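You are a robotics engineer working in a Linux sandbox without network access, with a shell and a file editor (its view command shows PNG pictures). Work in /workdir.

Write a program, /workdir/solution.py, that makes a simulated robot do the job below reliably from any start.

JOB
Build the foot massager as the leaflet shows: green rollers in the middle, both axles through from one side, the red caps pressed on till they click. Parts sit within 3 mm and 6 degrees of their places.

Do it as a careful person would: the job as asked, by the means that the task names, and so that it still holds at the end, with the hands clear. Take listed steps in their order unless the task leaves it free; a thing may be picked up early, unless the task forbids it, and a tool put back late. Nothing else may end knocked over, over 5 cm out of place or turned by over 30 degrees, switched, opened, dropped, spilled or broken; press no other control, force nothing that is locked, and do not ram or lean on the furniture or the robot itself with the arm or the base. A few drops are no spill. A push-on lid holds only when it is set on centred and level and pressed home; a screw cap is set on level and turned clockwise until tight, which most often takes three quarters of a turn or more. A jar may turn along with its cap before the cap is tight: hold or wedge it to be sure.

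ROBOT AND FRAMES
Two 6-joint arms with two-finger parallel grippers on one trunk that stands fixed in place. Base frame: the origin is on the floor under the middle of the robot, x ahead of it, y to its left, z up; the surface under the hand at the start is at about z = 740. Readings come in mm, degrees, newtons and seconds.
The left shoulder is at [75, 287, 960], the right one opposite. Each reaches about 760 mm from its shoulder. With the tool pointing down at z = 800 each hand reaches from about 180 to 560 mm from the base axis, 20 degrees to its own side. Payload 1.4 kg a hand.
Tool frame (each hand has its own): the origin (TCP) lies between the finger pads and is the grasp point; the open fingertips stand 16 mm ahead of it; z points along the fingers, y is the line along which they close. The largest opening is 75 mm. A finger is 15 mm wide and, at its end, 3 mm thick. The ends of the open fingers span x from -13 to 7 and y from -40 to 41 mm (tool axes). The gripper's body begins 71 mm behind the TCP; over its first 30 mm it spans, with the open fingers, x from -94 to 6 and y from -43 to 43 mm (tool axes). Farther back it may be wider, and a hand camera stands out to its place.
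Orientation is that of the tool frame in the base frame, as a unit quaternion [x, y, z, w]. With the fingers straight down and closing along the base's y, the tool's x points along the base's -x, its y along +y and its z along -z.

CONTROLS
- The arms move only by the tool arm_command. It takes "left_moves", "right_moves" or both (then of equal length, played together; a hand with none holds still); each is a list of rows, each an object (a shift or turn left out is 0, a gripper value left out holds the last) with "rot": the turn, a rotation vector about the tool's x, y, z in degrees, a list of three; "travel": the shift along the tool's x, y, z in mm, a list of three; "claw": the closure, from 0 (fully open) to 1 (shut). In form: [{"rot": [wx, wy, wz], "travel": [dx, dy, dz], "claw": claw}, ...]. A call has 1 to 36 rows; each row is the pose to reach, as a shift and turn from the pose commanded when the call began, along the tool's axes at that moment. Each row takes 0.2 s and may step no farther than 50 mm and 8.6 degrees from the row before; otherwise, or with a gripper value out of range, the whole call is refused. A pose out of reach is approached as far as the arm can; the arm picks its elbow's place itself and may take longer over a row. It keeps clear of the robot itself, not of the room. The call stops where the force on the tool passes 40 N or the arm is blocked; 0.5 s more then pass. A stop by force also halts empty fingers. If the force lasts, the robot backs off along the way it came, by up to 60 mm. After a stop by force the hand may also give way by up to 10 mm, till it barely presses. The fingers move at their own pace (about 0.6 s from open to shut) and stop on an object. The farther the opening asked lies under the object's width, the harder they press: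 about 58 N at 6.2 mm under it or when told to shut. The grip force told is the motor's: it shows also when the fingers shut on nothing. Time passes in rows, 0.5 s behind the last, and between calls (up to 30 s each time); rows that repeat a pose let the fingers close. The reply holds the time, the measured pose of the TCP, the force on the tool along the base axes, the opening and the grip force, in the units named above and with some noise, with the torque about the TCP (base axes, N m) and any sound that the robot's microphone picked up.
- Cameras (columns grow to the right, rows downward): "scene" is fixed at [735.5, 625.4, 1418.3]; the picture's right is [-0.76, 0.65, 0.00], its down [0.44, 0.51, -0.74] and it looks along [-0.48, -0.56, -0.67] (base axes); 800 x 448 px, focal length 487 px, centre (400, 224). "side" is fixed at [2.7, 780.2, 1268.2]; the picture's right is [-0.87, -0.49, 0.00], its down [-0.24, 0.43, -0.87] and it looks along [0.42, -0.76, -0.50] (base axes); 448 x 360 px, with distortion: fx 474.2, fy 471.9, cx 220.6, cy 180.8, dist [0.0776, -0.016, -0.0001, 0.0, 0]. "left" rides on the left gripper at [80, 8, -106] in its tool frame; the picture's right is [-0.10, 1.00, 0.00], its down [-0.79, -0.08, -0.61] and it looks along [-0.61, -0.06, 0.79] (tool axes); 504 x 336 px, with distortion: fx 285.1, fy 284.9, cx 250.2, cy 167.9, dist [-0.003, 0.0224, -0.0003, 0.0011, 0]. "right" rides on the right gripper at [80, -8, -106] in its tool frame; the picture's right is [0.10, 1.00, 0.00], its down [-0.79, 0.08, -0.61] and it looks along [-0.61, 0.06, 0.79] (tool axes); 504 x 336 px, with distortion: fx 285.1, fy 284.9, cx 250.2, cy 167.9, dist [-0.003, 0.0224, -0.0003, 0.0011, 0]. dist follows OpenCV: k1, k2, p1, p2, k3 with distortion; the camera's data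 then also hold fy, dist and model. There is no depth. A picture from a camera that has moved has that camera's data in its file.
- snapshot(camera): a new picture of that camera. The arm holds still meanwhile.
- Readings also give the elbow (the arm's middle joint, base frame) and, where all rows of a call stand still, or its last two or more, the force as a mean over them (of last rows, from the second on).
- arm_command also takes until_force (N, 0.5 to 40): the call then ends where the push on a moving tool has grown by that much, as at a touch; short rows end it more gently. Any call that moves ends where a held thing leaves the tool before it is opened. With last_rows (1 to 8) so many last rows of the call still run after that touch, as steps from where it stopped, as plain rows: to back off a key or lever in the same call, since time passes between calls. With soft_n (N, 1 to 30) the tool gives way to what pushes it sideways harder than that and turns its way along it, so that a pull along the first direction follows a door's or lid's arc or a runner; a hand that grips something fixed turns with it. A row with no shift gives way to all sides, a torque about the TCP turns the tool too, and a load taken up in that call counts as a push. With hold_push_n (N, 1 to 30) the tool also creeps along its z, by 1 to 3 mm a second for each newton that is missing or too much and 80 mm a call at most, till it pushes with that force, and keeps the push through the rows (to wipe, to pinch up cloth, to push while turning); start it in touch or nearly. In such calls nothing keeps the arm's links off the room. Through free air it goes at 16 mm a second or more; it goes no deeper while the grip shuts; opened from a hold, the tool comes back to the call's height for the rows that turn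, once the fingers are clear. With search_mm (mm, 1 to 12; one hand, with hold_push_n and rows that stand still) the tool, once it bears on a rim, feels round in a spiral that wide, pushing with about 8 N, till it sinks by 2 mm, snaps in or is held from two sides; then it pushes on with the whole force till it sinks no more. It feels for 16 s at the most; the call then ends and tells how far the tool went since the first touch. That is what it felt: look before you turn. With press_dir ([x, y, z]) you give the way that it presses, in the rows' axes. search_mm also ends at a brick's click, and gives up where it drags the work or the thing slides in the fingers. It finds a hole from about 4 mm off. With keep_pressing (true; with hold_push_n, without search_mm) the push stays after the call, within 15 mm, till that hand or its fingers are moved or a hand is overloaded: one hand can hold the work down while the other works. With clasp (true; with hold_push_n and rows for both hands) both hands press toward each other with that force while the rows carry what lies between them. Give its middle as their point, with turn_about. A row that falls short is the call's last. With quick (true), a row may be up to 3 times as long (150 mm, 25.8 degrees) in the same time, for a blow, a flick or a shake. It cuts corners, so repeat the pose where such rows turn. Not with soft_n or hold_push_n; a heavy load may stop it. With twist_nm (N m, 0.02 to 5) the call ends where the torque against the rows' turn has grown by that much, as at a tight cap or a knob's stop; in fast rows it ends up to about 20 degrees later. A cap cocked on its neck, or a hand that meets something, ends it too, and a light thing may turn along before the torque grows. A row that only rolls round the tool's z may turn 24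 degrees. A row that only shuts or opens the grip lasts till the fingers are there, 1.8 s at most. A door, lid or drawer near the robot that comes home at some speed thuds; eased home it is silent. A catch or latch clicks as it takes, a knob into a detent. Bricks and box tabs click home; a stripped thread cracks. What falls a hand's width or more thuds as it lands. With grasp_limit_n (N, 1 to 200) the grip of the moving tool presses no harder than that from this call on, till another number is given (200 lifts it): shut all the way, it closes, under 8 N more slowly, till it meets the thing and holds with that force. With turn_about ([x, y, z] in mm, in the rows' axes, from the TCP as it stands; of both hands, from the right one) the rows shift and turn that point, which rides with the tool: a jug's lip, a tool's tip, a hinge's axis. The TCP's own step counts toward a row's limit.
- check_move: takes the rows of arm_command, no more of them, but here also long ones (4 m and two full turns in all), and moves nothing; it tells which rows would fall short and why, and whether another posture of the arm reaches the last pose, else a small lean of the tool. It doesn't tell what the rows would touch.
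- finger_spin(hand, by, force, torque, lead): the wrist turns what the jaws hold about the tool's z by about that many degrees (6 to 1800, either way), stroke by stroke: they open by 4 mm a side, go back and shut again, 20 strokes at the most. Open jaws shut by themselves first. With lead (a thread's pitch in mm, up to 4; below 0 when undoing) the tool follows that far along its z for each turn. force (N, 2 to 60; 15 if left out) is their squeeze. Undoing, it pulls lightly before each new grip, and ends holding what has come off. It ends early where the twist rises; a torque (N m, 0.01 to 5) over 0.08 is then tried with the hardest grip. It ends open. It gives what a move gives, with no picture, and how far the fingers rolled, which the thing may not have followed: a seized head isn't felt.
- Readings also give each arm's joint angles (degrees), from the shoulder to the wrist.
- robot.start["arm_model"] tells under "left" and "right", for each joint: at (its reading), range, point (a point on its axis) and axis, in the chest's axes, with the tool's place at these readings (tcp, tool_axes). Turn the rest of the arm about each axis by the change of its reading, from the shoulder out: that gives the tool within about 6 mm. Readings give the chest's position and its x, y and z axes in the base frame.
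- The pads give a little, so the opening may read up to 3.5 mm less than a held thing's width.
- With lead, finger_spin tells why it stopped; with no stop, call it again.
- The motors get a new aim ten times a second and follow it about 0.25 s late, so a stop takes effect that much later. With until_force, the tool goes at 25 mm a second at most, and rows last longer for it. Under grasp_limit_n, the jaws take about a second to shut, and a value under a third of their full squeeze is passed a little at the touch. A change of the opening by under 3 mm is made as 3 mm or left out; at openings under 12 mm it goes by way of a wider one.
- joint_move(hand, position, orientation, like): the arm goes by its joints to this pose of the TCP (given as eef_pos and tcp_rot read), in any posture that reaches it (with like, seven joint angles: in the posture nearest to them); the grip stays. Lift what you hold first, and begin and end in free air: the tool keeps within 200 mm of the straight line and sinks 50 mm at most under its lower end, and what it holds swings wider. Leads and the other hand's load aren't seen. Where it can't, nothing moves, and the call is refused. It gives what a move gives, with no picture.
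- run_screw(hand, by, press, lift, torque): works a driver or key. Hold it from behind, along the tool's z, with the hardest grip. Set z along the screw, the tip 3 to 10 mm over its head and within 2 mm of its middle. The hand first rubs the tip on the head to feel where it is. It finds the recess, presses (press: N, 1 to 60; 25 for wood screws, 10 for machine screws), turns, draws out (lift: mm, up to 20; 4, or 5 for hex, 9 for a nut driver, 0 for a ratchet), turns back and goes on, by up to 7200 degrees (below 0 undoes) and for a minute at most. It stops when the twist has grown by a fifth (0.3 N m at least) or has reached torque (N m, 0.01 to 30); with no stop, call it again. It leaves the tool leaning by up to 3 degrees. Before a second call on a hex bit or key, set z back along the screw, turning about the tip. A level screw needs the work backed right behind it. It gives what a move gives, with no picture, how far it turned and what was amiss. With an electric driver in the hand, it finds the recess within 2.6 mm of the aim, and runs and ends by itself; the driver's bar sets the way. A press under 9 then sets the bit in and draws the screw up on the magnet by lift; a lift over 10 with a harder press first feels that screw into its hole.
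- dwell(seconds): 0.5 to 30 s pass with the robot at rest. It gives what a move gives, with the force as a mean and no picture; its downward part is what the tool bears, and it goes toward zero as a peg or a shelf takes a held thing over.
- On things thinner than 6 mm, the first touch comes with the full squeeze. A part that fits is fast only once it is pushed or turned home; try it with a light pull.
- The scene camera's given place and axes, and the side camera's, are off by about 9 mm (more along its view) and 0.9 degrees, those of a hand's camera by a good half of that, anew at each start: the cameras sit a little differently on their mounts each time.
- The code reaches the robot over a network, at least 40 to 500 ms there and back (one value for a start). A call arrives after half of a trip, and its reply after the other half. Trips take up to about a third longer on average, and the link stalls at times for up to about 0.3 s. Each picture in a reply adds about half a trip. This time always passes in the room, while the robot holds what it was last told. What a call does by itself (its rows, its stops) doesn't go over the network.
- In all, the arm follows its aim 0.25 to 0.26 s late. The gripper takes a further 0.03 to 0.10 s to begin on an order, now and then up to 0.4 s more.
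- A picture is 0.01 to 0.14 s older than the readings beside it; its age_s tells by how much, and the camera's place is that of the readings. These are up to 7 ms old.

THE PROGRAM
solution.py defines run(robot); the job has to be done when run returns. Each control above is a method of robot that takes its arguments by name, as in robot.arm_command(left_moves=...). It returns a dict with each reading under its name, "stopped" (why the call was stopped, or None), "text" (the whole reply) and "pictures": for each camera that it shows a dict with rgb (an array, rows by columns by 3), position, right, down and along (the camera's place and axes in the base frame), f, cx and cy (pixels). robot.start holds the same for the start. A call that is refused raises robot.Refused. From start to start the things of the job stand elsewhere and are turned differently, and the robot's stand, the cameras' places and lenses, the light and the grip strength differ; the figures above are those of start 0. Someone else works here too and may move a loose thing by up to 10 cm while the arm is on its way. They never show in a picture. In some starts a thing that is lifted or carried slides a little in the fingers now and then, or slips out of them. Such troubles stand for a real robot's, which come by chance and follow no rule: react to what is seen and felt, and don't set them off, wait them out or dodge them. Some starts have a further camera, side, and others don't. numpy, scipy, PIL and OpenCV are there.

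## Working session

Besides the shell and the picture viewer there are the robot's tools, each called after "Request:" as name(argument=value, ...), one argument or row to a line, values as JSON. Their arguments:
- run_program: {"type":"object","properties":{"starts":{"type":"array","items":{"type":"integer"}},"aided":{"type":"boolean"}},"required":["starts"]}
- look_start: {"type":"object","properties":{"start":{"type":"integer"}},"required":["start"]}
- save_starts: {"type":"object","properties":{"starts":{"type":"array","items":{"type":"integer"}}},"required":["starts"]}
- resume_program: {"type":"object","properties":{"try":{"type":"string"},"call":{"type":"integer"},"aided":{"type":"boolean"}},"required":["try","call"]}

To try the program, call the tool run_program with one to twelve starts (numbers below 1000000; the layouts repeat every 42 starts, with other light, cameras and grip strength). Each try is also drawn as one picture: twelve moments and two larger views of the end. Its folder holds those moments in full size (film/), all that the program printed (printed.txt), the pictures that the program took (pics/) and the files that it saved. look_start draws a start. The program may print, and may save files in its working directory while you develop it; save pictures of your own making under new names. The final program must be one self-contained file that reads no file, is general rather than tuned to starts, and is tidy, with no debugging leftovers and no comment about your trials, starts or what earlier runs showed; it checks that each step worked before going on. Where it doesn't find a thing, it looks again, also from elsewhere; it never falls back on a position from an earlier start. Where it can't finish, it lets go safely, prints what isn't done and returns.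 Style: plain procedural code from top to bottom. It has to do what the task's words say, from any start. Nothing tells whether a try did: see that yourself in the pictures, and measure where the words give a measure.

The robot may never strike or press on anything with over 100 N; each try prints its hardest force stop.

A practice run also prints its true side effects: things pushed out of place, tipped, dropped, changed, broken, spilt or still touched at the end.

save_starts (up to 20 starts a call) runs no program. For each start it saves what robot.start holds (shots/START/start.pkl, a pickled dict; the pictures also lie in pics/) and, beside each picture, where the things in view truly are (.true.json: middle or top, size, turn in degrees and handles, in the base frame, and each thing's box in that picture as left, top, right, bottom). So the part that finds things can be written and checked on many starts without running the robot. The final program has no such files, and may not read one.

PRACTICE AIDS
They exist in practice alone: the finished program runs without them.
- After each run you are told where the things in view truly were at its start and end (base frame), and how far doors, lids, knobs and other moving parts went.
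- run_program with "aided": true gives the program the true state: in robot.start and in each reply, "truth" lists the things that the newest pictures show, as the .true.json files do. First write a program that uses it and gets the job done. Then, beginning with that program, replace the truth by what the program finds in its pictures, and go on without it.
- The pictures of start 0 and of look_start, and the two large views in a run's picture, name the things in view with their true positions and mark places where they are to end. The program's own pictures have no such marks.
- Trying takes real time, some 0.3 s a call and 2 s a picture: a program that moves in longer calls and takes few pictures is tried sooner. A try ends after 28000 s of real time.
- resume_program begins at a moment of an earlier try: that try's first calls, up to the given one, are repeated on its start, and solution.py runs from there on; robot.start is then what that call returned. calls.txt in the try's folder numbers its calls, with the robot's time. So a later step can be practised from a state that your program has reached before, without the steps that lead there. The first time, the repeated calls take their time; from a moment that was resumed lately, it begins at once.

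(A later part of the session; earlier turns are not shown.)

```bash
cd /workdir; wc -l src/*.py; cat src/a_geom.py src/b_shapes.py
```

```text
  214 src/a_geom.py
   80 src/b_shapes.py
  234 src/c_vision.py
   71 src/d_calibration.py
  261 src/e_motion.py
  158 src/f_survey.py
  112 src/g_parts.py
  241 src/h_frame.py
  225 src/i_handling.py
  343 src/j_steps.py
  115 src/k_main.py
 2054 total
"""Assemble the foot massager with two soft arms, guided by the hand cameras.

Lengths are in mm and angles in degrees. Poses are 4x4 matrices in the base frame, and
every part has its axis along its own x.
"""
import itertools
import re

import cv2
import numpy as np
from numpy.linalg import inv, norm
from scipy import ndimage
from scipy.spatial import ConvexHull, cKDTree
from scipy.spatial.transform import Rotation

HANDS = ("left", "right")
SIDE = {"left": 1, "right": -1}
OTHER = {"left": "right", "right": "left"}
JOINTS = [0, 1, 3, 4, 5, 6]
RAD = np.pi / 180

arms = {}       # per hand: model, readings, commanded pose and calibration
world = {}      # the robot and what is known of the table and the things on it


class Mishap(Exception):
    """A step went wrong."""


# ---------------------------------------------------------------- poses

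def pose(rotation=np.eye(3), position=(0, 0, 0)):
    m = np.eye(4)
    m[:3, :3] = rotation
    m[:3, 3] = position
    return m


def shift(x=0.0, y=0.0, z=0.0):
    return pose(position=(x, y, z))


def turn(x=0.0, y=0.0, z=0.0):
    return pose(cv2.Rodrigues(np.array([x, y, z], float) * RAD)[0])


def to_pose(step):
    """Pose from a shift and a rotation vector."""
    return pose(turn(*step[3:])[:3, :3], step[:3])


def to_step(m):
    return np.r_[m[:3, 3], Rotation.from_matrix(m[:3, :3]).as_rotvec(degrees=True)]


def apply(m, points):
    return np.asarray(points, float) @ m[:3, :3].T + m[:3, 3]


def flat(x, y, z, yaw):
    return shift(x, y, z) @ turn(z=yaw)


def yaw_of(m):
    return np.arctan2(m[1, 0], m[0, 0]) / RAD


def wrap(angle, period=360):
    return (angle + period / 2) % period - period / 2


def between(a, b, share):
    step = to_step(inv(a) @ b)
    return a @ to_pose(step * share)


def gap_between(a, b):
    """Distance and angle from one pose to another."""
    step = to_step(inv(a) @ b)
    return norm(step[:3]), norm(step[3:])


def level(m):
    """The pose turned about its own x until its y is horizontal and its z points up."""
    across = np.cross((0, 0, 1), m[:3, 0])
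    if norm(across) < 0.1:
        return m
    across /= norm(across)
    return pose(np.column_stack([m[:3, 0], across, np.cross(m[:3, 0], across)]), m[:3, 3])


def downward(heading=0.0, pitch=0.0, lean=0.0):
    """Fingers down, camera looking along heading; pitch tips the fingers that way."""
    return turn(z=heading) @ turn(x=lean) @ turn(y=-pitch) @ turn(y=180)


# ---------------------------------------------------------------- kinematics

BACKLASH = 0.16     # of the first joint, either way


def cross_matrix(v):
    return np.array([[0, -v[2], v[1]], [v[2], 0, -v[0]], [-v[1], v[0], 0]])


def set_up_arm(hand, start):
    model = start["arm_model"][hand]
    chest = np.array(start["chest position"], float)
    axes = np.array(model["axis"], float)[JOINTS]
    axes /= norm(axes, axis=1, keepdims=True)
    points = np.array(model["point"], float)[JOINTS] + chest
    twists = np.zeros((6, 4, 4))
    for twist, axis, point in zip(twists, axes, points):
        twist[:3, :3] = cross_matrix(axis)
        twist[:3, 3] = np.cross(point, axis)
    home = pose(Rotation.from_matrix(np.array(model["tool_axes"]).T).as_matrix(),
                np.array(model["tcp"]) + chest)
    arms[hand] = dict(axes=axes, points=points, twists=twists, squares=twists @ twists, home=home,
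                      at=np.array(model["at"], float)[JOINTS],
                      limits=np.array(model["range"], float)[JOINTS],
                      mount=inv(home) @ given_camera(start["pictures"][hand]), command=home,
                      zero=np.zeros(6), mount_error=np.zeros(6), base_error=np.zeros(6), base=np.eye(4),
                      droop=np.zeros(6), play=np.zeros(6), claw=0.0, held=None, parked=False)
    arms[hand].update(q=arms[hand]["at"].copy(), aim=arms[hand]["at"].copy())


def given_camera(picture):
    axes = np.array([picture["right"], picture["down"], picture["along"]], float).T
    return pose(Rotation.from_matrix(axes).as_matrix(), picture["position"])


def chain(hand, q, base=np.eye(4)):
    """Tool pose at the joint angles q, with each joint's axis and a point on it."""
    arm = arms[hand]
    angle = ((q - arm["at"]) * RAD)[:, None, None]
    links = np.eye(4) + np.sin(angle) * arm["twists"] + (1 - np.cos(angle)) * arm["squares"]
    links[0] = base @ links[0]
    for i in range(1, 6):
        links[i] = links[i - 1] @ links[i]
    axes = np.einsum("nij,nj->ni", links[:, :3, :3], arm["axes"])
    points = np.einsum("nij,nj->ni", links[:, :3, :3], arm["points"]) + links[:, :3, 3]
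    return links[5] @ arm["home"], axes, points


def forward(hand, q):
    return chain(hand, q)[0]


def jacobian(axes, points, at):
    """Shift of the point `at` and turn, per degree of each joint."""
    return np.vstack([np.cross(axes, at - points).T * RAD, axes.T])


def inverse(hand, goal, seed):
    """Joint angles near seed that give the pose, or None."""
    q = np.array(seed, float)
    for _ in range(25):
        now, axes, points = chain(hand, q)
        error = np.r_[goal[:3, 3] - now[:3, 3],
                      cv2.Rodrigues(goal[:3, :3] @ now[:3, :3].T)[0].ravel() / RAD]
        if abs(error).max() < 0.01:
            return q
        step = np.linalg.lstsq(jacobian(axes, points, now[:3, 3]), error, rcond=1e-5)[0]
        q += step / max(1, abs(step).max() / 25)
    return None


def joints_for(hand, goal, seed=None):
    """Joint readings at which the tool truly has this pose, or None if out of reach."""
    arm = arms[hand]
    goal = inv(arm["base"]) @ goal
    if seed is None:
        way = goal[:3, 3] - arm["points"][0]
        swing = np.arctan2(way[1], way[0]) / RAD
        heading = np.arctan2(-goal[0, 1], goal[1, 1]) / RAD
        seed = np.array([swing * arm["axes"][0, 2], 35, 90, 55, 90,
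                         wrap(heading - swing) * np.sign(arm["axes"][5, 2])])
    q = inverse(hand, goal, seed + arm["zero"])
    if q is None or joint_room(hand, q - arm["zero"]) < 2.5:
        return None
    return q - arm["zero"]


def joint_room(hand, q):
    """Degrees to the nearest joint stop or to a stretched elbow."""
    limits = arms[hand]["limits"]
    return min((q - limits[:, 0]).min(), (limits[:, 1] - q).min(), q[2] - 40)


def tool(hand, q=None):
    """Where the tool truly is."""
    arm = arms[hand]
    return arm["base"] @ forward(hand, (arm["q"] if q is None else q) + arm["zero"])


def mount(hand):
    return arms[hand]["mount"] @ to_pose(arms[hand]["mount_error"])


def note(reply):
    """Keep the readings of a reply."""
    for hand in HANDS:
        arm = arms[hand]
        q = np.array(reply[hand + "_joint angles"], float)[JOINTS]
        now, axes, points = chain(hand, q)
        q += np.linalg.pinv(jacobian(axes, points, now[:3, 3])[:3]) @ (reply[hand + "_eef_pos"] - now[:3, 3])
        arm["play"][0] = np.clip(arm["q"][0] - q[0], -BACKLASH, BACKLASH)
        arm["q"] = q + arm["play"]
        arm["gap"] = reply[hand + "_finger_gap"]
    for heard in re.findall("heard:.*", reply.get("text", "")):
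        world["sounds"] += re.findall("snap|click|pop", heard)
    return reply


# ---------------------------------------------------------------- shapes

DARK, TABLE, GREY, WOOD, BROWN, RED, GREEN = range(7)

TABLE_Z = 740.0
CHEEK_IN, CHEEK_OUT, CHEEK_TOP = 62.0, 76.0, 54.0    # the frame, from its middle on the table
ROW, BORE = 33.0, 35.0                               # where the axles lie, sideways and upward
ROLLER_RADIUS, ROLLER_LENGTH = 22.0, 39.0
KNOB = 11.0                                          # radius of a cap and of an axle's head
CAP_LENGTH = 21.0
HEAD_LENGTH, SHAFT_LENGTH = 20.0, 168.0              # an axle's origin is under its head


def solid(points):
    """A convex body as its corners and its face planes."""
    hull = ConvexHull(np.array(points, float))
    return hull.points[hull.vertices], np.unique(hull.equations.round(4), axis=0)


def box(xs, ys, zs):
    return solid(list(itertools.product(xs, ys, zs)))


def lathe(*profile):
    """A convex body turned about x from pairs of x and radius."""
    angles = np.arange(0, 360, 15) * RAD
    return solid([(x, r * np.cos(a), r * np.sin(a)) for x, r in profile for a in angles])


def cheek(side):
    profile = ((68.6, 3.0), (68.6, 39.8), (65.1, 47.9), (55.7, 52.7))
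    ball = [1.3 * np.array(way) / norm(way) for way in itertools.product((-1, 0, 1), repeat=3) if any(way)]
    return solid([np.array([side * x, s * y, z]) + way for x in (CHEEK_IN + 1.3, CHEEK_OUT - 1.3)
                  for y, z in profile for s in (1, -1) for way in ball])


def make_shape(solids, inside, outside, rough):
    """Convex bodies with the colours within and around them and the scatter of their edges in pixels."""
    return dict(solids=solids, inside=inside, outside=outside, rough=rough)


FLOOR = box((-CHEEK_IN, CHEEK_IN), (-68.2, 68.2), (3.8, 7.4))
SLATS = solid([(x, s * y, z) for x in (-CHEEK_IN, CHEEK_IN) for s in (1, -1) for y, z in ((52, 21.4), (55, 17))])
FRAME = make_shape([cheek(1), cheek(-1), FLOOR, SLATS], [WOOD], [TABLE], 0.4)
CHEEKS = dict(FRAME, solids=FRAME["solids"][:2])

FINGER_WAIST = [(5.4, 7.5, -11.5), (5.4, 1.2, -11.5), (-42.2, 1.7, -24.5)]
FINGER = [solid(FINGER_WAIST + [(-7.0, -0.2, 14.2), (4.2, 0.3, 16.5), (5.2, 2.7, 16.0)]),
          solid(FINGER_WAIST + [(5.7, 22.2, -47.3), (7, 24, -67), (5.5, 2.5, -67), (-80, 4, -67)])]
PALM = make_shape([box((-94, 7), (-62, 62), (-130, -63))], [], [], 0)

SHAPES = {
    "brown": make_shape([lathe((-19.4, 19), (-16, 20.6), (16, 20.6), (19.4, 19))],
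                        [BROWN], [TABLE, GREY, WOOD, RED, GREEN], 1.2),
    "green": make_shape([lathe((-19.4, 19.8), (-15, 20.5), (15, 20.5), (19.4, 19.8))],
                        [GREEN], [TABLE, GREY, WOOD, BROWN, RED], 1.0),
    "cap": make_shape([lathe((-10.2, 8.2), (-7.7, 10.7), (10.2, 10.7))], [RED], [TABLE, GREY, WOOD, BROWN, GREEN], 0.5),
    "axle": make_shape([lathe((-HEAD_LENGTH, 8.2), (-17.5, 10.7), (0, 10.7)),
                        lathe((0, 3.4), (SHAFT_LENGTH - 7, 3.4), (SHAFT_LENGTH, 1.3))],
                       [GREY, DARK], [TABLE, WOOD, BROWN, RED, GREEN], 0.9)}


def fingers(gap):
    """Both fingers at an opening, in the tool's frame."""
    solids = [solid((corners + [0, gap / 2, 0]) * [1, s, 1]) for corners, _ in FINGER for s in (1, -1)]
    return make_shape(solids, [GREY, DARK], [TABLE, WOOD, BROWN, RED, GREEN], 0.4)


def hand_points(gap):
    """Points on the fingers, the palm and the camera, in the tool's frame."""
    points = []
    for z in (16, 12, 6, 0, -7, -14, -22, -32, -44, -56):
        slant = np.interp(z, [-67, -24.5, 14.2, 16], [-80, -42, -7, -3])
        thick = np.interp(z, [-67, -47, -11.5, 16], [24, 22, 7.5, 3])
        points += [(x, s * (gap / 2 + y), z) for x in np.linspace(slant, 5.5, 5) for y in (0, thick) for s in (1, -1)]
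    points += itertools.product((-94, -44, 7), (-62, 0, 62), (-63, -130))
    points += itertools.product((65, 108), (-32, 32), (-135, -90))
    return np.array(points, float)
```

```bash
cd /workdir; cat src/c_vision.py src/d_calibration.py
```

```text
# ---------------------------------------------------------------- pictures

def prepare(hand, given):
    """Balance a picture on the blue of the table and sort its pixels by colour."""
    arm = arms[hand]
    rgb = np.asarray(given["rgb"], np.float32)
    smooth = cv2.GaussianBlur(rgb, (0, 0), 0.9) + 2
    red, blue = np.log(smooth[..., 0] / smooth[..., 1]), np.log(smooth[..., 2] / smooth[..., 1])
    lit = smooth[..., 1] > 45
    if "cast" in arm:
        table = lit & (np.hypot(red - arm["cast"][0], blue - arm["cast"][1]) < 0.08)
    else:
        table = lit & (blue - red > np.percentile((blue - red)[lit], 96) - 0.1)
    if "cast" not in arm or table.mean() > 0.15:
        found = np.array([np.median(red[table]), np.median(blue[table]), np.median(smooth[..., 1][table])])
        arm["cast"] = 0.7 * arm.get("cast", found) + 0.3 * found
    red_cast, blue_cast = arm["cast"][0] + 0.19, arm["cast"][1] - 0.18
    red, blue = red - red_cast, blue - blue_cast
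    label = np.full(red.shape, GREY, np.uint8)
    label[(blue - red > 0.2) & (blue > 0.05)] = TABLE
    label[(red - blue > 0.3) & (red > 0.05)] = WOOD
    label[(red > 0.12 - 0.52 * blue) & (red > 0.24) & (blue < -0.05)] = BROWN
    label[red > 0.58 - 0.25 * blue] = RED
    label[(red < -0.16) & (blue < -0.22)] = GREEN
    label[smooth.max(axis=2) < 18] = DARK
    q = inverse(hand, given_camera(given) @ inv(arm["mount"]), arm["q"])
    return aim(dict(hand=hand, label=label, q=arm["q"] if q is None else q + arm["play"],
                    fingers=fingers(arm["gap"]),
                    rgb=rgb * np.exp([-red_cast, 0, -blue_cast]).astype(np.float32),
                    light=smooth[..., 1] / np.float32(arm["cast"][2]),
                    focus=np.array([given["f"], given.get("fy", given["f"])]),
                    centre=np.array([given["cx"], given["cy"]]), dist=np.array(given.get("dist", np.zeros(5)))))


def aim(view):
    """Work out from the present calibration where a picture was taken."""
    view["tool"] = tool(view["hand"], view["q"])
    view["camera"] = view["tool"] @ mount(view["hand"])
    view["eye"] = inv(view["camera"])
    return view


def mask_gripper(view):
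    """Mark the hand's own fingers, whose glossy faces mirror the table."""
    own = area(view, view["tool"], view["fingers"]) | area(view, view["tool"], PALM)
    view["label"][(cv2.erode(own, np.ones((3, 3), np.uint8)) > 0) & (view["label"] == TABLE)] = GREY
    view["gripper"] = cv2.dilate(own, np.ones((9, 9), np.uint8)) > 0
    return view


def snap(hand):
    return mask_gripper(prepare(hand, world["robot"].snapshot(camera=hand)["pictures"][hand]))


def pixels(view, points):
    points = apply(view["eye"], points)
    depth = np.maximum(points[..., 2], 5.0)
    x, y = points[..., 0] / depth, points[..., 1] / depth
    k1, k2, p1, p2, k3 = view["dist"]
    r = np.minimum(x * x + y * y, 1.5)
    scale = 1 + r * (k1 + r * (k2 + r * k3))
    return np.stack([x * scale + 2 * p1 * x * y + p2 * (r + 2 * x * x),
                     y * scale + p1 * (r + 2 * y * y) + 2 * p2 * x * y], -1) * view["focus"] + view["centre"]


def lookup(image, uv, outside=0):
    """Values of an image at the nearest pixels."""
    column, row = np.round(uv[..., 0]).astype(int), np.round(uv[..., 1]).astype(int)
    inside = (column >= 0) & (column < image.shape[1]) & (row >= 0) & (row < image.shape[0])
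    return np.where(inside, image[row * inside, column * inside], outside)


def area(view, place, shape):
    """The pixels that a shape covers."""
    covered = np.zeros(view["label"].shape, np.uint8)
    for corners, _ in shape["solids"]:
        uv = np.round(np.clip(pixels(view, apply(place, corners)), -9999, 9999)).astype(np.int32)
        cv2.fillConvexPoly(covered, cv2.convexHull(uv), 1)
    return covered


def hidden(view, points, blockers):
    """Which points lie behind one of the posed shapes."""
    behind = np.zeros(len(points), bool)
    for place, shape in blockers:
        origin = apply(inv(place), view["camera"][:3, 3])
        rays = apply(inv(place), points) - origin
        for _, planes in shape["solids"]:
            rate = rays @ planes[:, :3].T + 1e-9
            crossing = (1.2 - planes[:, :3] @ origin - planes[:, 3]) / rate
            behind |= np.where(rate < 0, crossing, 0).max(1) < np.where(rate > 0, crossing, 1).min(1)
    return behind


# ---------------------------------------------------------------- fitting outlines

NUDGES = np.array([to_pose(0.01 * row) for row in np.vstack([np.zeros(6), np.eye(6)])])
VIEW_ERROR = np.diag(np.square([0.7, 0.7, 0.7, 0.15, 0.15, 0.15]))


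def outline(view, place, shape, blockers=()):
    """The visible points of a shape's outline, in its own frame, with their normals in the picture."""
    hulls = []
    for corners, _ in shape["solids"]:
        uv = pixels(view, apply(place, corners))
        order = cv2.convexHull(uv.astype(np.float32), returnPoints=False)[:, 0]
        edge = np.roll(uv[order], -1, 0) - uv[order]
        length = np.maximum(norm(edge, axis=1), 1e-6)
        hulls.append((corners[order], uv[order], length, edge[:, ::-1] * [1, -1] / length[:, None]))
    points, normals = [], []
    for i, (corners, _, length, normal) in enumerate(hulls):
        ends = np.cumsum(length)
        along = np.arange(0, ends[-1], max(3.0, ends[-1] / 400))
        k = np.searchsorted(ends, along)
        share = ((ends[k] - along) / length[k])[:, None]
        point = corners[k] * share + np.roll(corners, -1, 0)[k] * (1 - share)
        beyond = pixels(view, apply(place, point)) + 2 * normal[k]
        keep = np.ones(len(k), bool)
        for j, (_, uv, _, out) in enumerate(hulls):
            if j != i:
                keep &= (beyond @ out.T - (uv * out).sum(1)).max(1) > 1
        points.append(point[keep])
        normals.append(normal[k][keep])
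    points, normals = np.concatenate(points), np.concatenate(normals)
    placed = apply(place, points)
    keep = ~hidden(view, placed, blockers) & (lookup(view["light"], pixels(view, placed)) > 0)
    return points[keep], normals[keep]


def find_edges(view, uv, normals, shape, reach):
    """Along each normal, the offset of the nearest change from an inside to an outside colour."""
    steps = np.arange(-reach - 4, reach + 4.1, 0.5)
    lines = (uv[:, None] + steps[:, None] * normals[:, None]).astype(np.float32)
    label = lookup(view["label"], lines, 255)
    count = len(steps) - 16
    within, without = np.isin(label, shape["inside"]), np.isin(label, shape["outside"])
    votes = np.minimum(sum(within[:, i:i + count].astype(int) for i in range(1, 6)),
                       sum(without[:, i:i + count].astype(int) for i in range(11, 16)))
    sharp = sum(within[:, i:i + count].astype(int) + without[:, 16 - i:16 - i + count] for i in range(1, 8))
    score = np.where(votes >= 4, sharp - 4 * abs(steps[8:-8]) / reach, -9)
    best = score.argmax(1)
    rows = np.arange(len(uv))
    colour = cv2.remap(view["rgb"], lines[..., 0], lines[..., 1], cv2.INTER_LINEAR)
    window = colour[rows[:, None], best[:, None] + np.arange(2, 15)]
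    window = window - 0.85 * window.mean(2, keepdims=True)
    first, last = window[:, :2].mean(1, keepdims=True), window[:, -2:].mean(1, keepdims=True)
    share = ((window - last) * (first - last)).sum(2) / (((first - last) ** 2).sum(2) + 1e-6)
    offset = steps[best + 3] - 0.25 + 0.5 * np.clip(share[:, 1:-1], -0.2, 1.2).sum(1)
    return np.where(score[rows, best] > -9, offset, np.nan)


def clearance(points, bodies):
    """Roughly the least distance from these points to the posed shapes."""
    least = 50.0
    for place, shape in bodies:
        local = apply(inv(place), points)
        for corners, planes in shape["solids"]:
            near = local[((local > corners.min(0) - least) & (local < corners.max(0) + least)).all(1)]
            least = (near @ planes[:, :3].T + planes[:, 3]).max(1).min(initial=max(least, 0))
            if least <= 0:
                return 0.0
    return least


def gripper_of(view):
    return [(view["tool"], view["fingers"]), (view["tool"], PALM)]


def fit(view, place, shape, spread, reaches, blockers=None):
    """Move a shape until its outline lies on the picture's edges.

    spread says how far it may move along and about its own axes, reaches how many pixels away
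    edges are sought in each round. Gives the pose, the number of outline points that lie on an
    edge, their share beside those that the colours contradict and the pose's information matrix.
    """
    blockers = gripper_of(view) if blockers is None else blockers
    prior, stiff = place, np.diag(1 / np.square(spread))
    for reach in reaches:
        points, normals = outline(view, place, shape, blockers)
        uv = pixels(view, apply(place, points))
        offset = find_edges(view, uv, normals, shape, reach) if len(points) else np.array([])
        seen = ~np.isnan(offset)
        wrong = (np.isin(lookup(view["label"], uv - 3 * normals), shape["outside"])
                 | np.isin(lookup(view["label"], uv + 4 * normals), shape["inside"]))
        if seen.sum() < 6:
            return dict(place=prior, agree=0, share=0.0, information=np.zeros((6, 6)))
        points, normals = points[seen], normals[seen]
        target = (uv[seen] * normals).sum(1) + offset[seen]
        scale = max(shape["rough"], reach / 5)
        for _ in range(4):
            nudged = place @ NUDGES
            now = (pixels(view, points @ nudged[:, :3, :3].transpose(0, 2, 1) + nudged[:, None, :3, 3]) * normals).sum(2)
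            slope, error = (now[1:] - now[0]) / 0.01, target - now[0]
            weight = 1 / (1 + (error / scale) ** 2) / (2.5 * scale) ** 2
            information = (slope * weight) @ slope.T
            pull = slope @ (error * weight) - stiff @ to_step(inv(prior) @ place)
            place = place @ to_pose(np.linalg.solve(information + stiff, pull))
    near = abs(error) < 2 * scale
    wrong[seen] = ~near
    return dict(place=place, agree=near.sum(), share=near.sum() / (near.sum() + wrong.sum()), information=information)


def fuse(place, spread, fits):
    """Join fits that began at the same pose, allowing for an error in each camera's place."""
    stiff = np.diag(1 / np.square(spread))
    total, pull = stiff.copy(), np.zeros(6)
    for found in fits:
        soften = inv(np.eye(6) + found["information"] @ VIEW_ERROR)
        total += soften @ found["information"]
        pull += soften @ (found["information"] + stiff) @ to_step(inv(place) @ found["place"])
    return place @ to_pose(np.linalg.solve(total, pull))


def slide(view, place, shape, reach):
    """Shift a shape, at its height, to where it covers its own colour best. Also gives a score."""
    body = area(view, place, shape)
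    if body.sum() < 20:
        return place, -np.inf
    rim = cv2.dilate(body, np.ones((11, 11), np.uint8)) - body
    x, y, width, height = cv2.boundingRect(body + rim)
    own = (np.isin(view["label"], shape["inside"]) & ~view["gripper"]).astype(np.float32)
    foreign = (np.isin(view["label"], shape["outside"]) & ~view["gripper"]).astype(np.float32)
    score = 0
    for image, stencil in ((0.5 * own - foreign, body), (0.5 * (foreign - own), rim)):
        image = np.pad(image, reach)[y:y + height + 2 * reach, x:x + width + 2 * reach]
        score = score + cv2.matchTemplate(image, stencil[y:y + height, x:x + width].astype(np.float32), cv2.TM_CCORR)
    row, column = np.unravel_index(score.argmax(), score.shape)
    ray = apply(view["eye"], place[:3, 3])
    ray[:2] += (np.array([column, row]) - reach) / view["focus"] * ray[2]
    ray = view["camera"][:3, :3] @ ray
    origin = view["camera"][:3, 3]
    return pose(place[:3, :3], origin + ray * (place[2, 3] - origin[2]) / ray[2]), score.max() / body.sum()


# ---------------------------------------------------------------- calibration

ZERO_SPREAD = np.array([1.0, 1.0, 1.0, 3.0, 3.0, 3.0])
MOUNT_SPREAD = np.array([3.5, 3.5, 6.5, 0.35, 0.35, 0.35])
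BASE_SPREAD = np.array([7.0, 7.0, 3.0, 0.4, 0.5, 0.01])


def sight_fingers(view):
    """Find from the fingers' outline how the camera sits on its hand."""
    arm = arms[view["hand"]]
    found = fit(view, view["tool"], view["fingers"], [5, 5, 5, 0.5, 0.5, 0.5], [30, 20, 12, 8, 5, 3, 3, 2],
                [(view["tool"] @ shift(z=11), PALM)])
    if found["agree"] >= 60:
        arm["mount_error"] = to_step(inv(arm["mount"]) @ inv(found["place"]) @ view["camera"])
        world["sightings"].append(dict(view=view, stand=None, seen=view["eye"] @ found["place"],
                                       information=found["information"]))
    return mask_gripper(aim(view))


def sight_frame(view, found):
    """Keep a fit of the frame for the calibration."""
    soften = inv(np.eye(6) + found["information"] @ VIEW_ERROR)
    world["sightings"].append(dict(view=view, stand=len(world["stands"]) - 1, seen=view["eye"] @ found["place"],
                                   information=soften @ found["information"]))


def on_table(x, y, yaw):
    return flat(x, y, TABLE_Z, yaw)


def calibrate():
    """Solve for each arm's joint zeros, camera mount and base, and for the places where the frame stood."""
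    stands = world["stands"]
    keys = ("zero", "mount_error", "base_error")
    spread = np.r_[np.tile(np.r_[ZERO_SPREAD, MOUNT_SPREAD, BASE_SPREAD], 2), np.full(3 * len(stands), 1e3)]
    for _ in range(4):
        total = np.diag(spread ** -2.0)
        pull = -np.concatenate([arms[hand][key] for hand in HANDS for key in keys] + [np.zeros(3)] * len(stands))
        pull /= spread ** 2
        for sighting in world["sightings"]:
            view, stand = sighting["view"], sighting["stand"]
            arm, first = arms[view["hand"]], 18 * HANDS.index(view["hand"])
            now, axes, points = chain(view["hand"], view["q"] + arm["zero"], arm["base"])
            camera = now @ mount(view["hand"])
            seen = camera @ sighting["seen"]
            slope = np.zeros((6, len(spread)))
            slope[:3, first + 6:first + 9] = camera[:3, :3]
            slope[:, first + 9:first + 12] = jacobian(camera[:3, :3].T, camera[:3, 3], seen[:3, 3])
            if stand is not None:
                slope[:, first:first + 6] = jacobian(axes, points, seen[:3, 3])
                slope[:3, first + 12:first + 15] = np.eye(3)
                slope[:, first + 15:first + 18] = jacobian(np.eye(3), points[0], seen[:3, 3])
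                slope[[0, 1, 5], 36 + 3 * stand + np.arange(3)] = -1
            slope = np.kron(np.eye(2), seen[:3, :3].T) @ slope
            error = to_step(inv(seen) @ (now if stand is None else on_table(*stands[stand])))
            sighting["misfit"] = error @ sighting["information"] @ error
            weight = sighting["information"] / (1 + sighting["misfit"] / 40)
            total += slope.T @ weight @ slope
            pull += slope.T @ weight @ error
        step = np.linalg.solve(total, pull)
        for arm, parts in zip(map(arms.get, HANDS), step[:36].reshape(2, 3, 6)):
            for key, part in zip(keys, parts):
                arm[key] += part
            arm["base"] = shift(*arm["points"][0]) @ to_pose(arm["base_error"]) @ shift(*-arm["points"][0])
        for stand, part in zip(stands, step[36:].reshape(-1, 3)):
            stand += part
    for view in world["views"]:
        aim(view)
    world["frame"] = on_table(*stands[-1])
```

```bash
cd /workdir; cat src/e_motion.py src/f_survey.py
```

```text
# ---------------------------------------------------------------- moving

FRICTION = np.array([0.43, 0.7, 0.5, 0.35, 0.38, 0.38])     # degrees by which a joint trails its command
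STIFFNESS = np.array([1.3, 1.25, 1.25, 0.3, 0.3, 0.3])      # N m for each further degree
CLEAR_HEIGHT = TABLE_Z + 72                                 # above everything but the leaflet
ARM_MARGIN = 25
SLAB_FRONT, SLAB_TOP = 172, 875                             # of the slab that carries the arms


def command(aims, hold=0):
    """Play commanded joint angles, given per hand in lists of one length. False if cut short."""
    tracks = {hand: [arms[hand]["command"]] for hand in aims}
    for angles in zip(*aims.values()):
        legs = {hand: (tracks[hand][-1], forward(hand, q)) for hand, q in zip(aims, angles)}
        count = int(max(max(np.divide(gap_between(*leg), (45, 7))) for leg in legs.values())) + 1
        for hand, leg in legs.items():
            tracks[hand] += [between(*leg, (i + 1) / count) for i in range(count)]
    tracks = {hand: track[1:] + track[-1:] * hold for hand, track in tracks.items()}
    while any(tracks.values()):
        steps = {hand: [to_step(inv(arms[hand]["command"]) @ goal) for goal in track[:36]]
                 for hand, track in tracks.items()}
        count = min(len(list(itertools.takewhile(lambda step: norm(step[3:]) < 120, each))) for each in steps.values())
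        moves = {hand + "_moves": [dict(travel=step[:3].tolist(), rot=step[3:].tolist(), claw=arms[hand]["claw"])
                                   for step in each[:count]] for hand, each in steps.items()}
        reply = note(world["robot"].arm_command(**moves))
        halted = reply["stopped"] or "out of reach" in reply["text"]
        if halted: say("HALT", reply["stopped"], [l for l in reply["text"].split("\n") if "reach" in l])  #D
        for hand in aims:
            arm = arms[hand]
            arm["aim"] = arm["q"] + arm["droop"] if halted else aims[hand][-1]
            arm["command"] = forward(hand, arm["aim"]) if halted else tracks[hand][count - 1]
            tracks[hand] = tracks[hand][count:]
        if halted:
            return False
    return True


def led(hand, path):
    """Commands for a path of joint angles, each joint led by its friction."""
    arm = arms[hand]
    aims, way, passed = [], np.zeros(6), arm["q"].copy()
    for q in path:
        moving = abs(q - passed) > 0.08
        way[moving] = np.sign(q - passed)[moving]
        passed[moving] = q[moving]
        aims.append(q + arm["droop"] + FRICTION * way)
    return aims, way


def follow(hand, path, touching=False):
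    """Go along a path of joint angles, and learn from a free move how far each joint droops."""
    arm = arms[hand]
    aims, way = led(hand, path)
    before = arm["q"]
    done = command({hand: aims}, hold=1)
    if done and not touching:
        short = path[-1] - arm["q"]
        arm["droop"] += 0.3 * np.clip(short, -1.5, 1.5) * (abs(arm["q"] - before) > 1)
    trace(hand, path, aims, way, before, touching)  #D
    return done


def eased(count):
    share = np.arange(1, count + 1) / count
    return share * share * (3 - 2 * share)


def line(hand, q, goal, pace):
    """Joint angles along a straight line from q to a pose, about pace mm apart."""
    start = tool(hand, q)
    path = []
    for share in eased(int(max(np.divide(gap_between(start, goal), (pace, 4.5)))) + 2):
        q = joints_for(hand, between(start, goal, share), q)
        if q is None:
            raise Mishap("a place is out of reach")
        path.append(q)
    return path


def move(hand, goal, pace=10, touching=False):
    return follow(hand, line(hand, arms[hand]["q"], goal, pace), touching)


def focus(points=((0, 0, 0),), loose=(0, 0, 0)):
    """Weights that turn a step of the tool into errors in mm: of these points, but little along `loose`."""
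    slack = (np.eye(3) - 0.75 * np.outer(loose, loose)) / np.sqrt(len(points))
    rows = [slack @ np.hstack([np.eye(3), -cross_matrix(point) * RAD]) for point in points]
    return np.vstack(rows + [0.4 * np.eye(6)[3:]])


def miss(hand, goal, weights=focus()):
    return norm(weights @ to_step(inv(tool(hand)) @ goal))


def nudged(hand, goal, weights=focus()):
    """The command for a pose close by.

    A joint that goes on keeps the lead that it has needed so far. The elbow moves in jerks, so the
    other joints make small corrections without it.
    """
    arm = arms[hand]
    step = line(hand, arm["q"], goal, 50)[-1] - arm["q"]
    if abs(step[2]) < 0.5:
        now, axes, points = chain(hand, arm["q"] + arm["zero"])
        effect = weights @ np.kron(np.eye(2), now[:3, :3].T) @ jacobian(axes, points, now[:3, 3])
        step = np.insert(np.linalg.lstsq(np.delete(effect, 2, 1), effect @ step, rcond=None)[0], 2, 0)
    way = np.sign(step) * (abs(step) > 0.04)
    lead = arm["aim"] - arm["droop"] - arm["q"]
    lead = np.where(way == 0, np.clip(lead, -0.3 * FRICTION, 0.3 * FRICTION),
                    way * np.clip(way * lead, 0.7 * FRICTION, 1.3 * FRICTION + 0.1))
    return arm["q"] + step + arm["droop"] + lead


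def nudge(hand, goal, weights=focus()):
    before = arms[hand]["q"]  #D
    done = command({hand: [nudged(hand, goal, weights)]}, hold=1)
    trace(hand, [joints_for(hand, goal, before)], [arms[hand]["aim"]], np.zeros(6), before, None)  #D
    return done


def settle(hand, goal, tolerance=1.0, weights=focus(), tries=8):
    """Correct what friction has left of a move, and tell whether the hand has come near enough."""
    errors = [miss(hand, goal, weights)]  #D
    for _ in range(tries):
        if miss(hand, goal, weights) < tolerance or not nudge(hand, goal, weights):
            break
        errors += [miss(hand, goal, weights)]  #D
    say("   settle", hand, np.array(errors))  #D
    return miss(hand, goal, weights) < tolerance


def creep(hand, goal, step=8, lag=4, weights=focus()):
    """Go straight to a pose in short, corrected steps. False if something holds the hand up by lag mm."""
    start = tool(hand)
    count = int(gap_between(start, goal)[0] / step) + 1
    for i in range(count):
        place = between(start, goal, (i + 1) / count)
        if not nudge(hand, place, weights) or not settle(hand, place, lag, weights, 2):
            say("creep held up", i, count, tool(hand)[:3, 3] - place[:3, 3])  #D
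            return False
    return True


def set_gap(hand, gap):
    arm = arms[hand]
    arm["claw"] = float(1 - gap / 75)
    note(world["robot"].arm_command(**{hand + "_moves": [dict(claw=arm["claw"])]}))


def swept(hand, gap=75):
    """Points on the hand and on what it holds, in the tool's frame."""
    held = arms[hand]["held"]
    if held is None:
        return hand_points(gap)
    return np.vstack([hand_points(gap)] + [apply(held["grip"], corners[::3]) for corners, _ in held["shape"]["solids"]])


def in_the_open(points):
    """Whether these points keep off the robot's slab and the leaflet."""
    return not ((points[:, 0] < SLAB_FRONT) & (points[:, 2] < SLAB_TOP)).any() and clear_of_leaflet(points)


def aloft(points, height=CLEAR_HEIGHT):
    return points[:, 2].min() >= height and in_the_open(points)


def apart(hand, q, other=None):
    """The distance between the arms with this one at the joint angles q."""
    clouds = []
    for each, angles in ((hand, q), (OTHER[hand], arms[OTHER[hand]]["q"] if other is None else other)):
        now, _, joints = chain(each, angles + arms[each]["zero"], arms[each]["base"])
        bones = np.linspace(joints[2:5], [joints[3], joints[4], apply(now, (0, 0, -100))], 6).reshape(-1, 3)
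        points = apply(now, swept(each))
        clouds.append(np.vstack([np.insert(bones, 3, 35, axis=1), np.insert(points, 3, 0, axis=1)]))
    first, second = clouds[0][:, None], clouds[1]
    return (norm(first[..., :3] - second[:, :3], axis=2) - first[..., 3] - second[:, 3]).min()


def raised(hand, place):
    """The pose above this one at which the hand is clear of the things on the table."""
    return shift(z=max(0.0, CLEAR_HEIGHT + 6 - apply(place, swept(hand))[:, 2].min())) @ place


def swing(hand, start, end):
    """Joint angles from start to end, the shoulder drawn back on the way as far as needed, or None."""
    points = swept(hand)
    shares = eased(int(max(abs(end - start).max() / 5, gap_between(tool(hand, start), tool(hand, end))[0] / 30)) + 2)
    floor = min(CLEAR_HEIGHT, *(apply(tool(hand, q), points)[:, 2].min() for q in (start, end))) - 6
    margin = min(ARM_MARGIN, apart(hand, start) - 5)
    for back in range(0, 41, 5):
        path = [start + (end - start) * share - np.eye(6)[1] * back * np.sin(np.pi * share) for share in shares]
        if all(aloft(apply(tool(hand, q), points), floor) and apart(hand, q) > margin for q in path[1:-1]):
            return path
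    return None


def route(hand, goal):
    """Joint angles that lead up, across and down to a pose, or None."""
    path = [arms[hand]["q"]]
    up, over = raised(hand, tool(hand)), raised(hand, goal)
    if gap_between(up, tool(hand))[0] > 8:
        path += line(hand, path[-1], up, 15)
    end = joints_for(hand, over)
    across = swing(hand, path[-1], end) if end is not None and apart(hand, end) > ARM_MARGIN else None
    if across is None:
        return None
    return path[1:] + across + (line(hand, end, goal, 12) if over[2, 3] > goal[2, 3] else [])


def travel(hand, goal):
    path = route(hand, goal)
    if path is None:
        raise Mishap("there is no free way for the " + hand + " hand")
    arms[hand]["parked"] = False
    if not follow(hand, path):
        raise Mishap("the " + hand + " hand was stopped on its way")


def park(hand):
    """Take a hand out of the other's way, turned as what it holds allows."""
    if arms[hand]["parked"]:
        return
    for x, y, z, heading in ((270, 330, 920, 0), (320, 400, 940, 90), (300, 380, 980, 45), (270, 330, 1000, 0)):
        place = shift(x, SIDE[hand] * y, z) @ downward(SIDE[hand] * heading)
        if in_the_open(apply(place, swept(hand))) and route(hand, place):
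            break
    travel(hand, place)
    arms[hand]["parked"] = True


def bearing(hand, point):
    """The direction from a hand's shoulder to a point."""
    way = np.asarray(point)[:2] - arms[hand]["points"][0, :2]
    return np.arctan2(way[1], way[0]) / RAD


DETOURS = sorted(itertools.product((0, 20, -20, 45, -45), (0, 12, -12, 24, -24, 36), (0, 15, -15, 30, -30),
                                   (1, 0.85, 1.17)),
                 key=lambda d: np.square([d[0] / 15, d[1] / 12, d[2] / 12, (1 - d[3]) * 10]).sum())


def look(hand, target, heading, tilt, distance, off_axis=25, spare=()):
    """A picture of a point, seen at tilt from above toward heading or as nearly so as the arm can.

    The point is seen off_axis degrees from the fingers' direction; under 35 they cannot hide it.
    spare lists joint angles of the other arm for which room is to be left.
    """
    ray = np.array([-np.sin(off_axis * RAD), 0, np.cos(off_axis * RAD)])
    points = swept(hand)
    for swerve, tip, lean, scale in DETOURS:
        place = (shift(*target) @ downward(heading + swerve, tilt + tip - off_axis, lean)
                 @ shift(*-(mount(hand)[:3, 3] + ray * distance * scale)))
        in_front = (place @ mount(hand))[0, 3] > SLAB_FRONT - 25
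        path = route(hand, place) if in_front and aloft(apply(place, points)) else None
        if path and all(apart(hand, path[-1], q) > ARM_MARGIN for q in spare):
            say("   look", hand, swerve, tip, lean, scale)  #D
            travel(hand, place)
            return snap(hand)
    return None


# ---------------------------------------------------------------- the frame's place

def fit_frame(view, place):
    found = fit(view, place, FRAME, [20, 20, 20, 4, 4, 4], [10, 8, 6, 4, 3, 2, 2])
    level = found["place"][2, 2] > np.cos(10 * RAD) and abs(found["place"][2, 3] - TABLE_Z) < 35
    found["score"] = found["agree"] * found["share"] if level and found["agree"] > 45 and found["share"] > 0.68 else 0
    return found


def spot_frame(view):
    """The best fit of the frame anywhere in a picture."""
    wood = seen_from_above(view, TABLE_Z + 30) == WOOD
    density = cv2.blur(wood.astype(np.float32), (27, 27))
    guesses = []
    for x, y in peaks(density, 0.35, 70)[:5]:
        tried = [slide(view, on_table(x, y, yaw), FRAME, 35) for yaw in range(0, 180, 12)]
        guesses += sorted(tried, key=lambda each: -each[1])[:3]
    fits = [fit_frame(view, place) for place, _ in sorted(guesses, key=lambda each: -each[1])[:7]]
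    return max(fits, key=lambda found: found["score"], default=dict(score=0))


def add_stand(place):
    """Begin a new place of the frame, which the sightings from now on refine."""
    if all(sighting["stand"] != len(world["stands"]) - 1 for sighting in world["sightings"]):
        del world["stands"][-1:]
    world["stands"].append(np.array([place[0, 3], place[1, 3], yaw_of(place)]))
    world["frame"] = on_table(*world["stands"][-1])


def take_in_frame(view):
    """Find the frame in a picture, where it was or anywhere else, and calibrate with it.

    The picture's camera is then put where it saw the frame from, for measuring what lies near that.
    """
    expected = world["frame"]
    found = fit_frame(view, expected)
    if found["score"] < 100:
        found = max(found, fit_frame(view, slide(view, expected, FRAME, 50)[0]), key=lambda each: each["score"])
    if not found["score"]:
        found = spot_frame(view)
    if not found["score"]:
        say("frame not in view"); show(view, [(expected, FRAME)], "noframe")  #D
        return False
    if (inv(expected) @ found["place"])[0, 0] < 0:
        flip = np.diag([-1, -1, 1, -1, -1, 1])
        found.update(place=found["place"] @ turn(z=180), information=flip @ found["information"] @ flip)
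    trained = sum(sighting["view"]["hand"] == view["hand"] for sighting in world["sightings"]) > 4
    distance, angle = gap_between(expected, found["place"])
    say("frame seen", view["hand"], found["agree"], found["share"], to_step(inv(expected) @ found["place"]))  #D
    if distance > (9 if trained else 60) or angle > (3 if trained else 12):
        add_stand(found["place"])
    sight_frame(view, found)
    calibrate()
    anchor(view, fit(aim(view), world["frame"], FRAME, [2, 2, 1.5, 0.4, 0.4, 0.5], [6, 4, 3, 2])["place"])
    return True


def anchor(view, seen):
    """Move a picture's camera so that the frame, seen at this pose, comes to its known place."""
    for key in ("tool", "camera"):
        view[key] = world["frame"] @ inv(seen) @ view[key]
    view["eye"] = inv(view["camera"])


def study_frame(hand, count):
    """Look at the frame from all round, which calibrates the arm near it."""
    park(OTHER[hand])
    for i, swerve in enumerate(np.linspace(-95, 95, count)):
        middle = apply(world["frame"], (0, 0, 25))
        view = look(hand, middle, bearing(hand, middle) + swerve, (15, 42)[i % 2], (310, 280)[i % 2])
        if view:
            world["views"].append(view)
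            take_in_frame(view)


# ---------------------------------------------------------------- a map of the table

CELL = 4.0
MAP_CORNER = np.array([100.0, -600.0])
GRID = np.stack(np.meshgrid(np.arange(100, 860, CELL), np.arange(-600, 700, CELL), indexing="ij"), -1)
UNSEEN = 255


def on_map(layer, points, outside=0):
    return lookup(layer, ((np.asarray(points)[..., :2] - MAP_CORNER) / CELL)[..., ::-1], outside)


def seen_from_above(view, height):
    """The picture's colours laid on the map, as if everything were at this height."""
    points = np.dstack([GRID, np.full(GRID.shape[:2], height)])
    label = lookup(np.where(view["gripper"], UNSEEN, view["label"]), pixels(view, points), UNSEEN)
    return np.where(norm(points - view["camera"][:3, 3], axis=2) < 560, label, UNSEEN)


def peaks(layer, least, apart):
    """The places of a map's highest values, the best first."""
    layer, found = layer.copy(), []
    while layer.max() > least and len(found) < 12:
        found.append(GRID[np.unravel_index(layer.argmax(), layer.shape)])
        layer[norm(GRID - found[-1], axis=2) < apart] = least
    return found


def distance_to(cells):
    return ndimage.distance_transform_edt(~cells) * CELL - CELL / 2


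def map_table(doubt):
    """Maps of the distance to the bare table's end, to the tray and rack, and to the leaflet."""
    labels = []
    for view in world["views"]:
        frame = cv2.dilate(area(view, world["frame"], FRAME), np.ones((9, 9), np.uint8)) > 0
        labels.append(seen_from_above(dict(view, gripper=view["gripper"] | frame), TABLE_Z))
    labels = np.array(labels)
    seen = (labels != UNSEEN).sum(0)
    bare = (labels == TABLE).sum(0) > seen / 4
    bare |= (seen == 0) & (norm(GRID - world["frame"][:2, 3], axis=2) < 140)
    bare = ndimage.binary_opening(bare, np.ones((3, 3)))
    paper = cv2.blur(np.isin(labels, (GREY, DARK)).sum(0) / np.maximum(seen, 1) * ~bare, (13, 13)) > 0.5
    paper = ndimage.binary_dilation(paper & (np.cumsum(bare, 0) > 15), iterations=3) & ~bare
    behind = np.cumsum(paper, 0) > 0
    wooden = np.isin(labels, (WOOD, BROWN, RED, GREEN)).sum(0) > seen / 2
    world["room"] = distance_to(~bare | behind)
    world["stock"] = distance_to(ndimage.binary_opening(wooden & ~bare & ~behind, np.ones((2, 2))))
    world["leaflet"] = distance_to(behind) - doubt


def clear_of_leaflet(points):
    """The leaflet leans away from the robot, so there is more room higher up."""
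    if "leaflet" not in world:
        return True
    height = points[:, 2:] - TABLE_Z
    room = on_map(world["leaflet"], points - height * [0.4, 0, 0], 99)
    return bool(((room > 10) | (height[:, 0] > 285)).all())


def survey(hand):
    """Pictures of this hand's half of the table."""
    park(OTHER[hand])
    side = SIDE[hand]
    spots = [(290, 340, 22, 0), (290, 90, 22, 0), (440, 90, 24, 0), (440, 330, 24, 0),
             (590, 330, 40, 0), (590, 90, 40, 0)]
    views = [look(hand, (x, side * y + 50, TABLE_Z), heading, tilt, 350) for x, y, tilt, heading in spots]
    views = [view for view in views if view]
    world["views"] += views
    return views


def find_frame(views):
    found, view = max(((spot_frame(view), view) for view in views), key=lambda each: each[0]["score"])
    say("spotted", found["score"], found.get("place", np.eye(4))[:3, 3])  #D
    if found["score"]:
        add_stand(found["place"])
        sight_frame(view, found)
        calibrate()
    return found["score"] > 0
```

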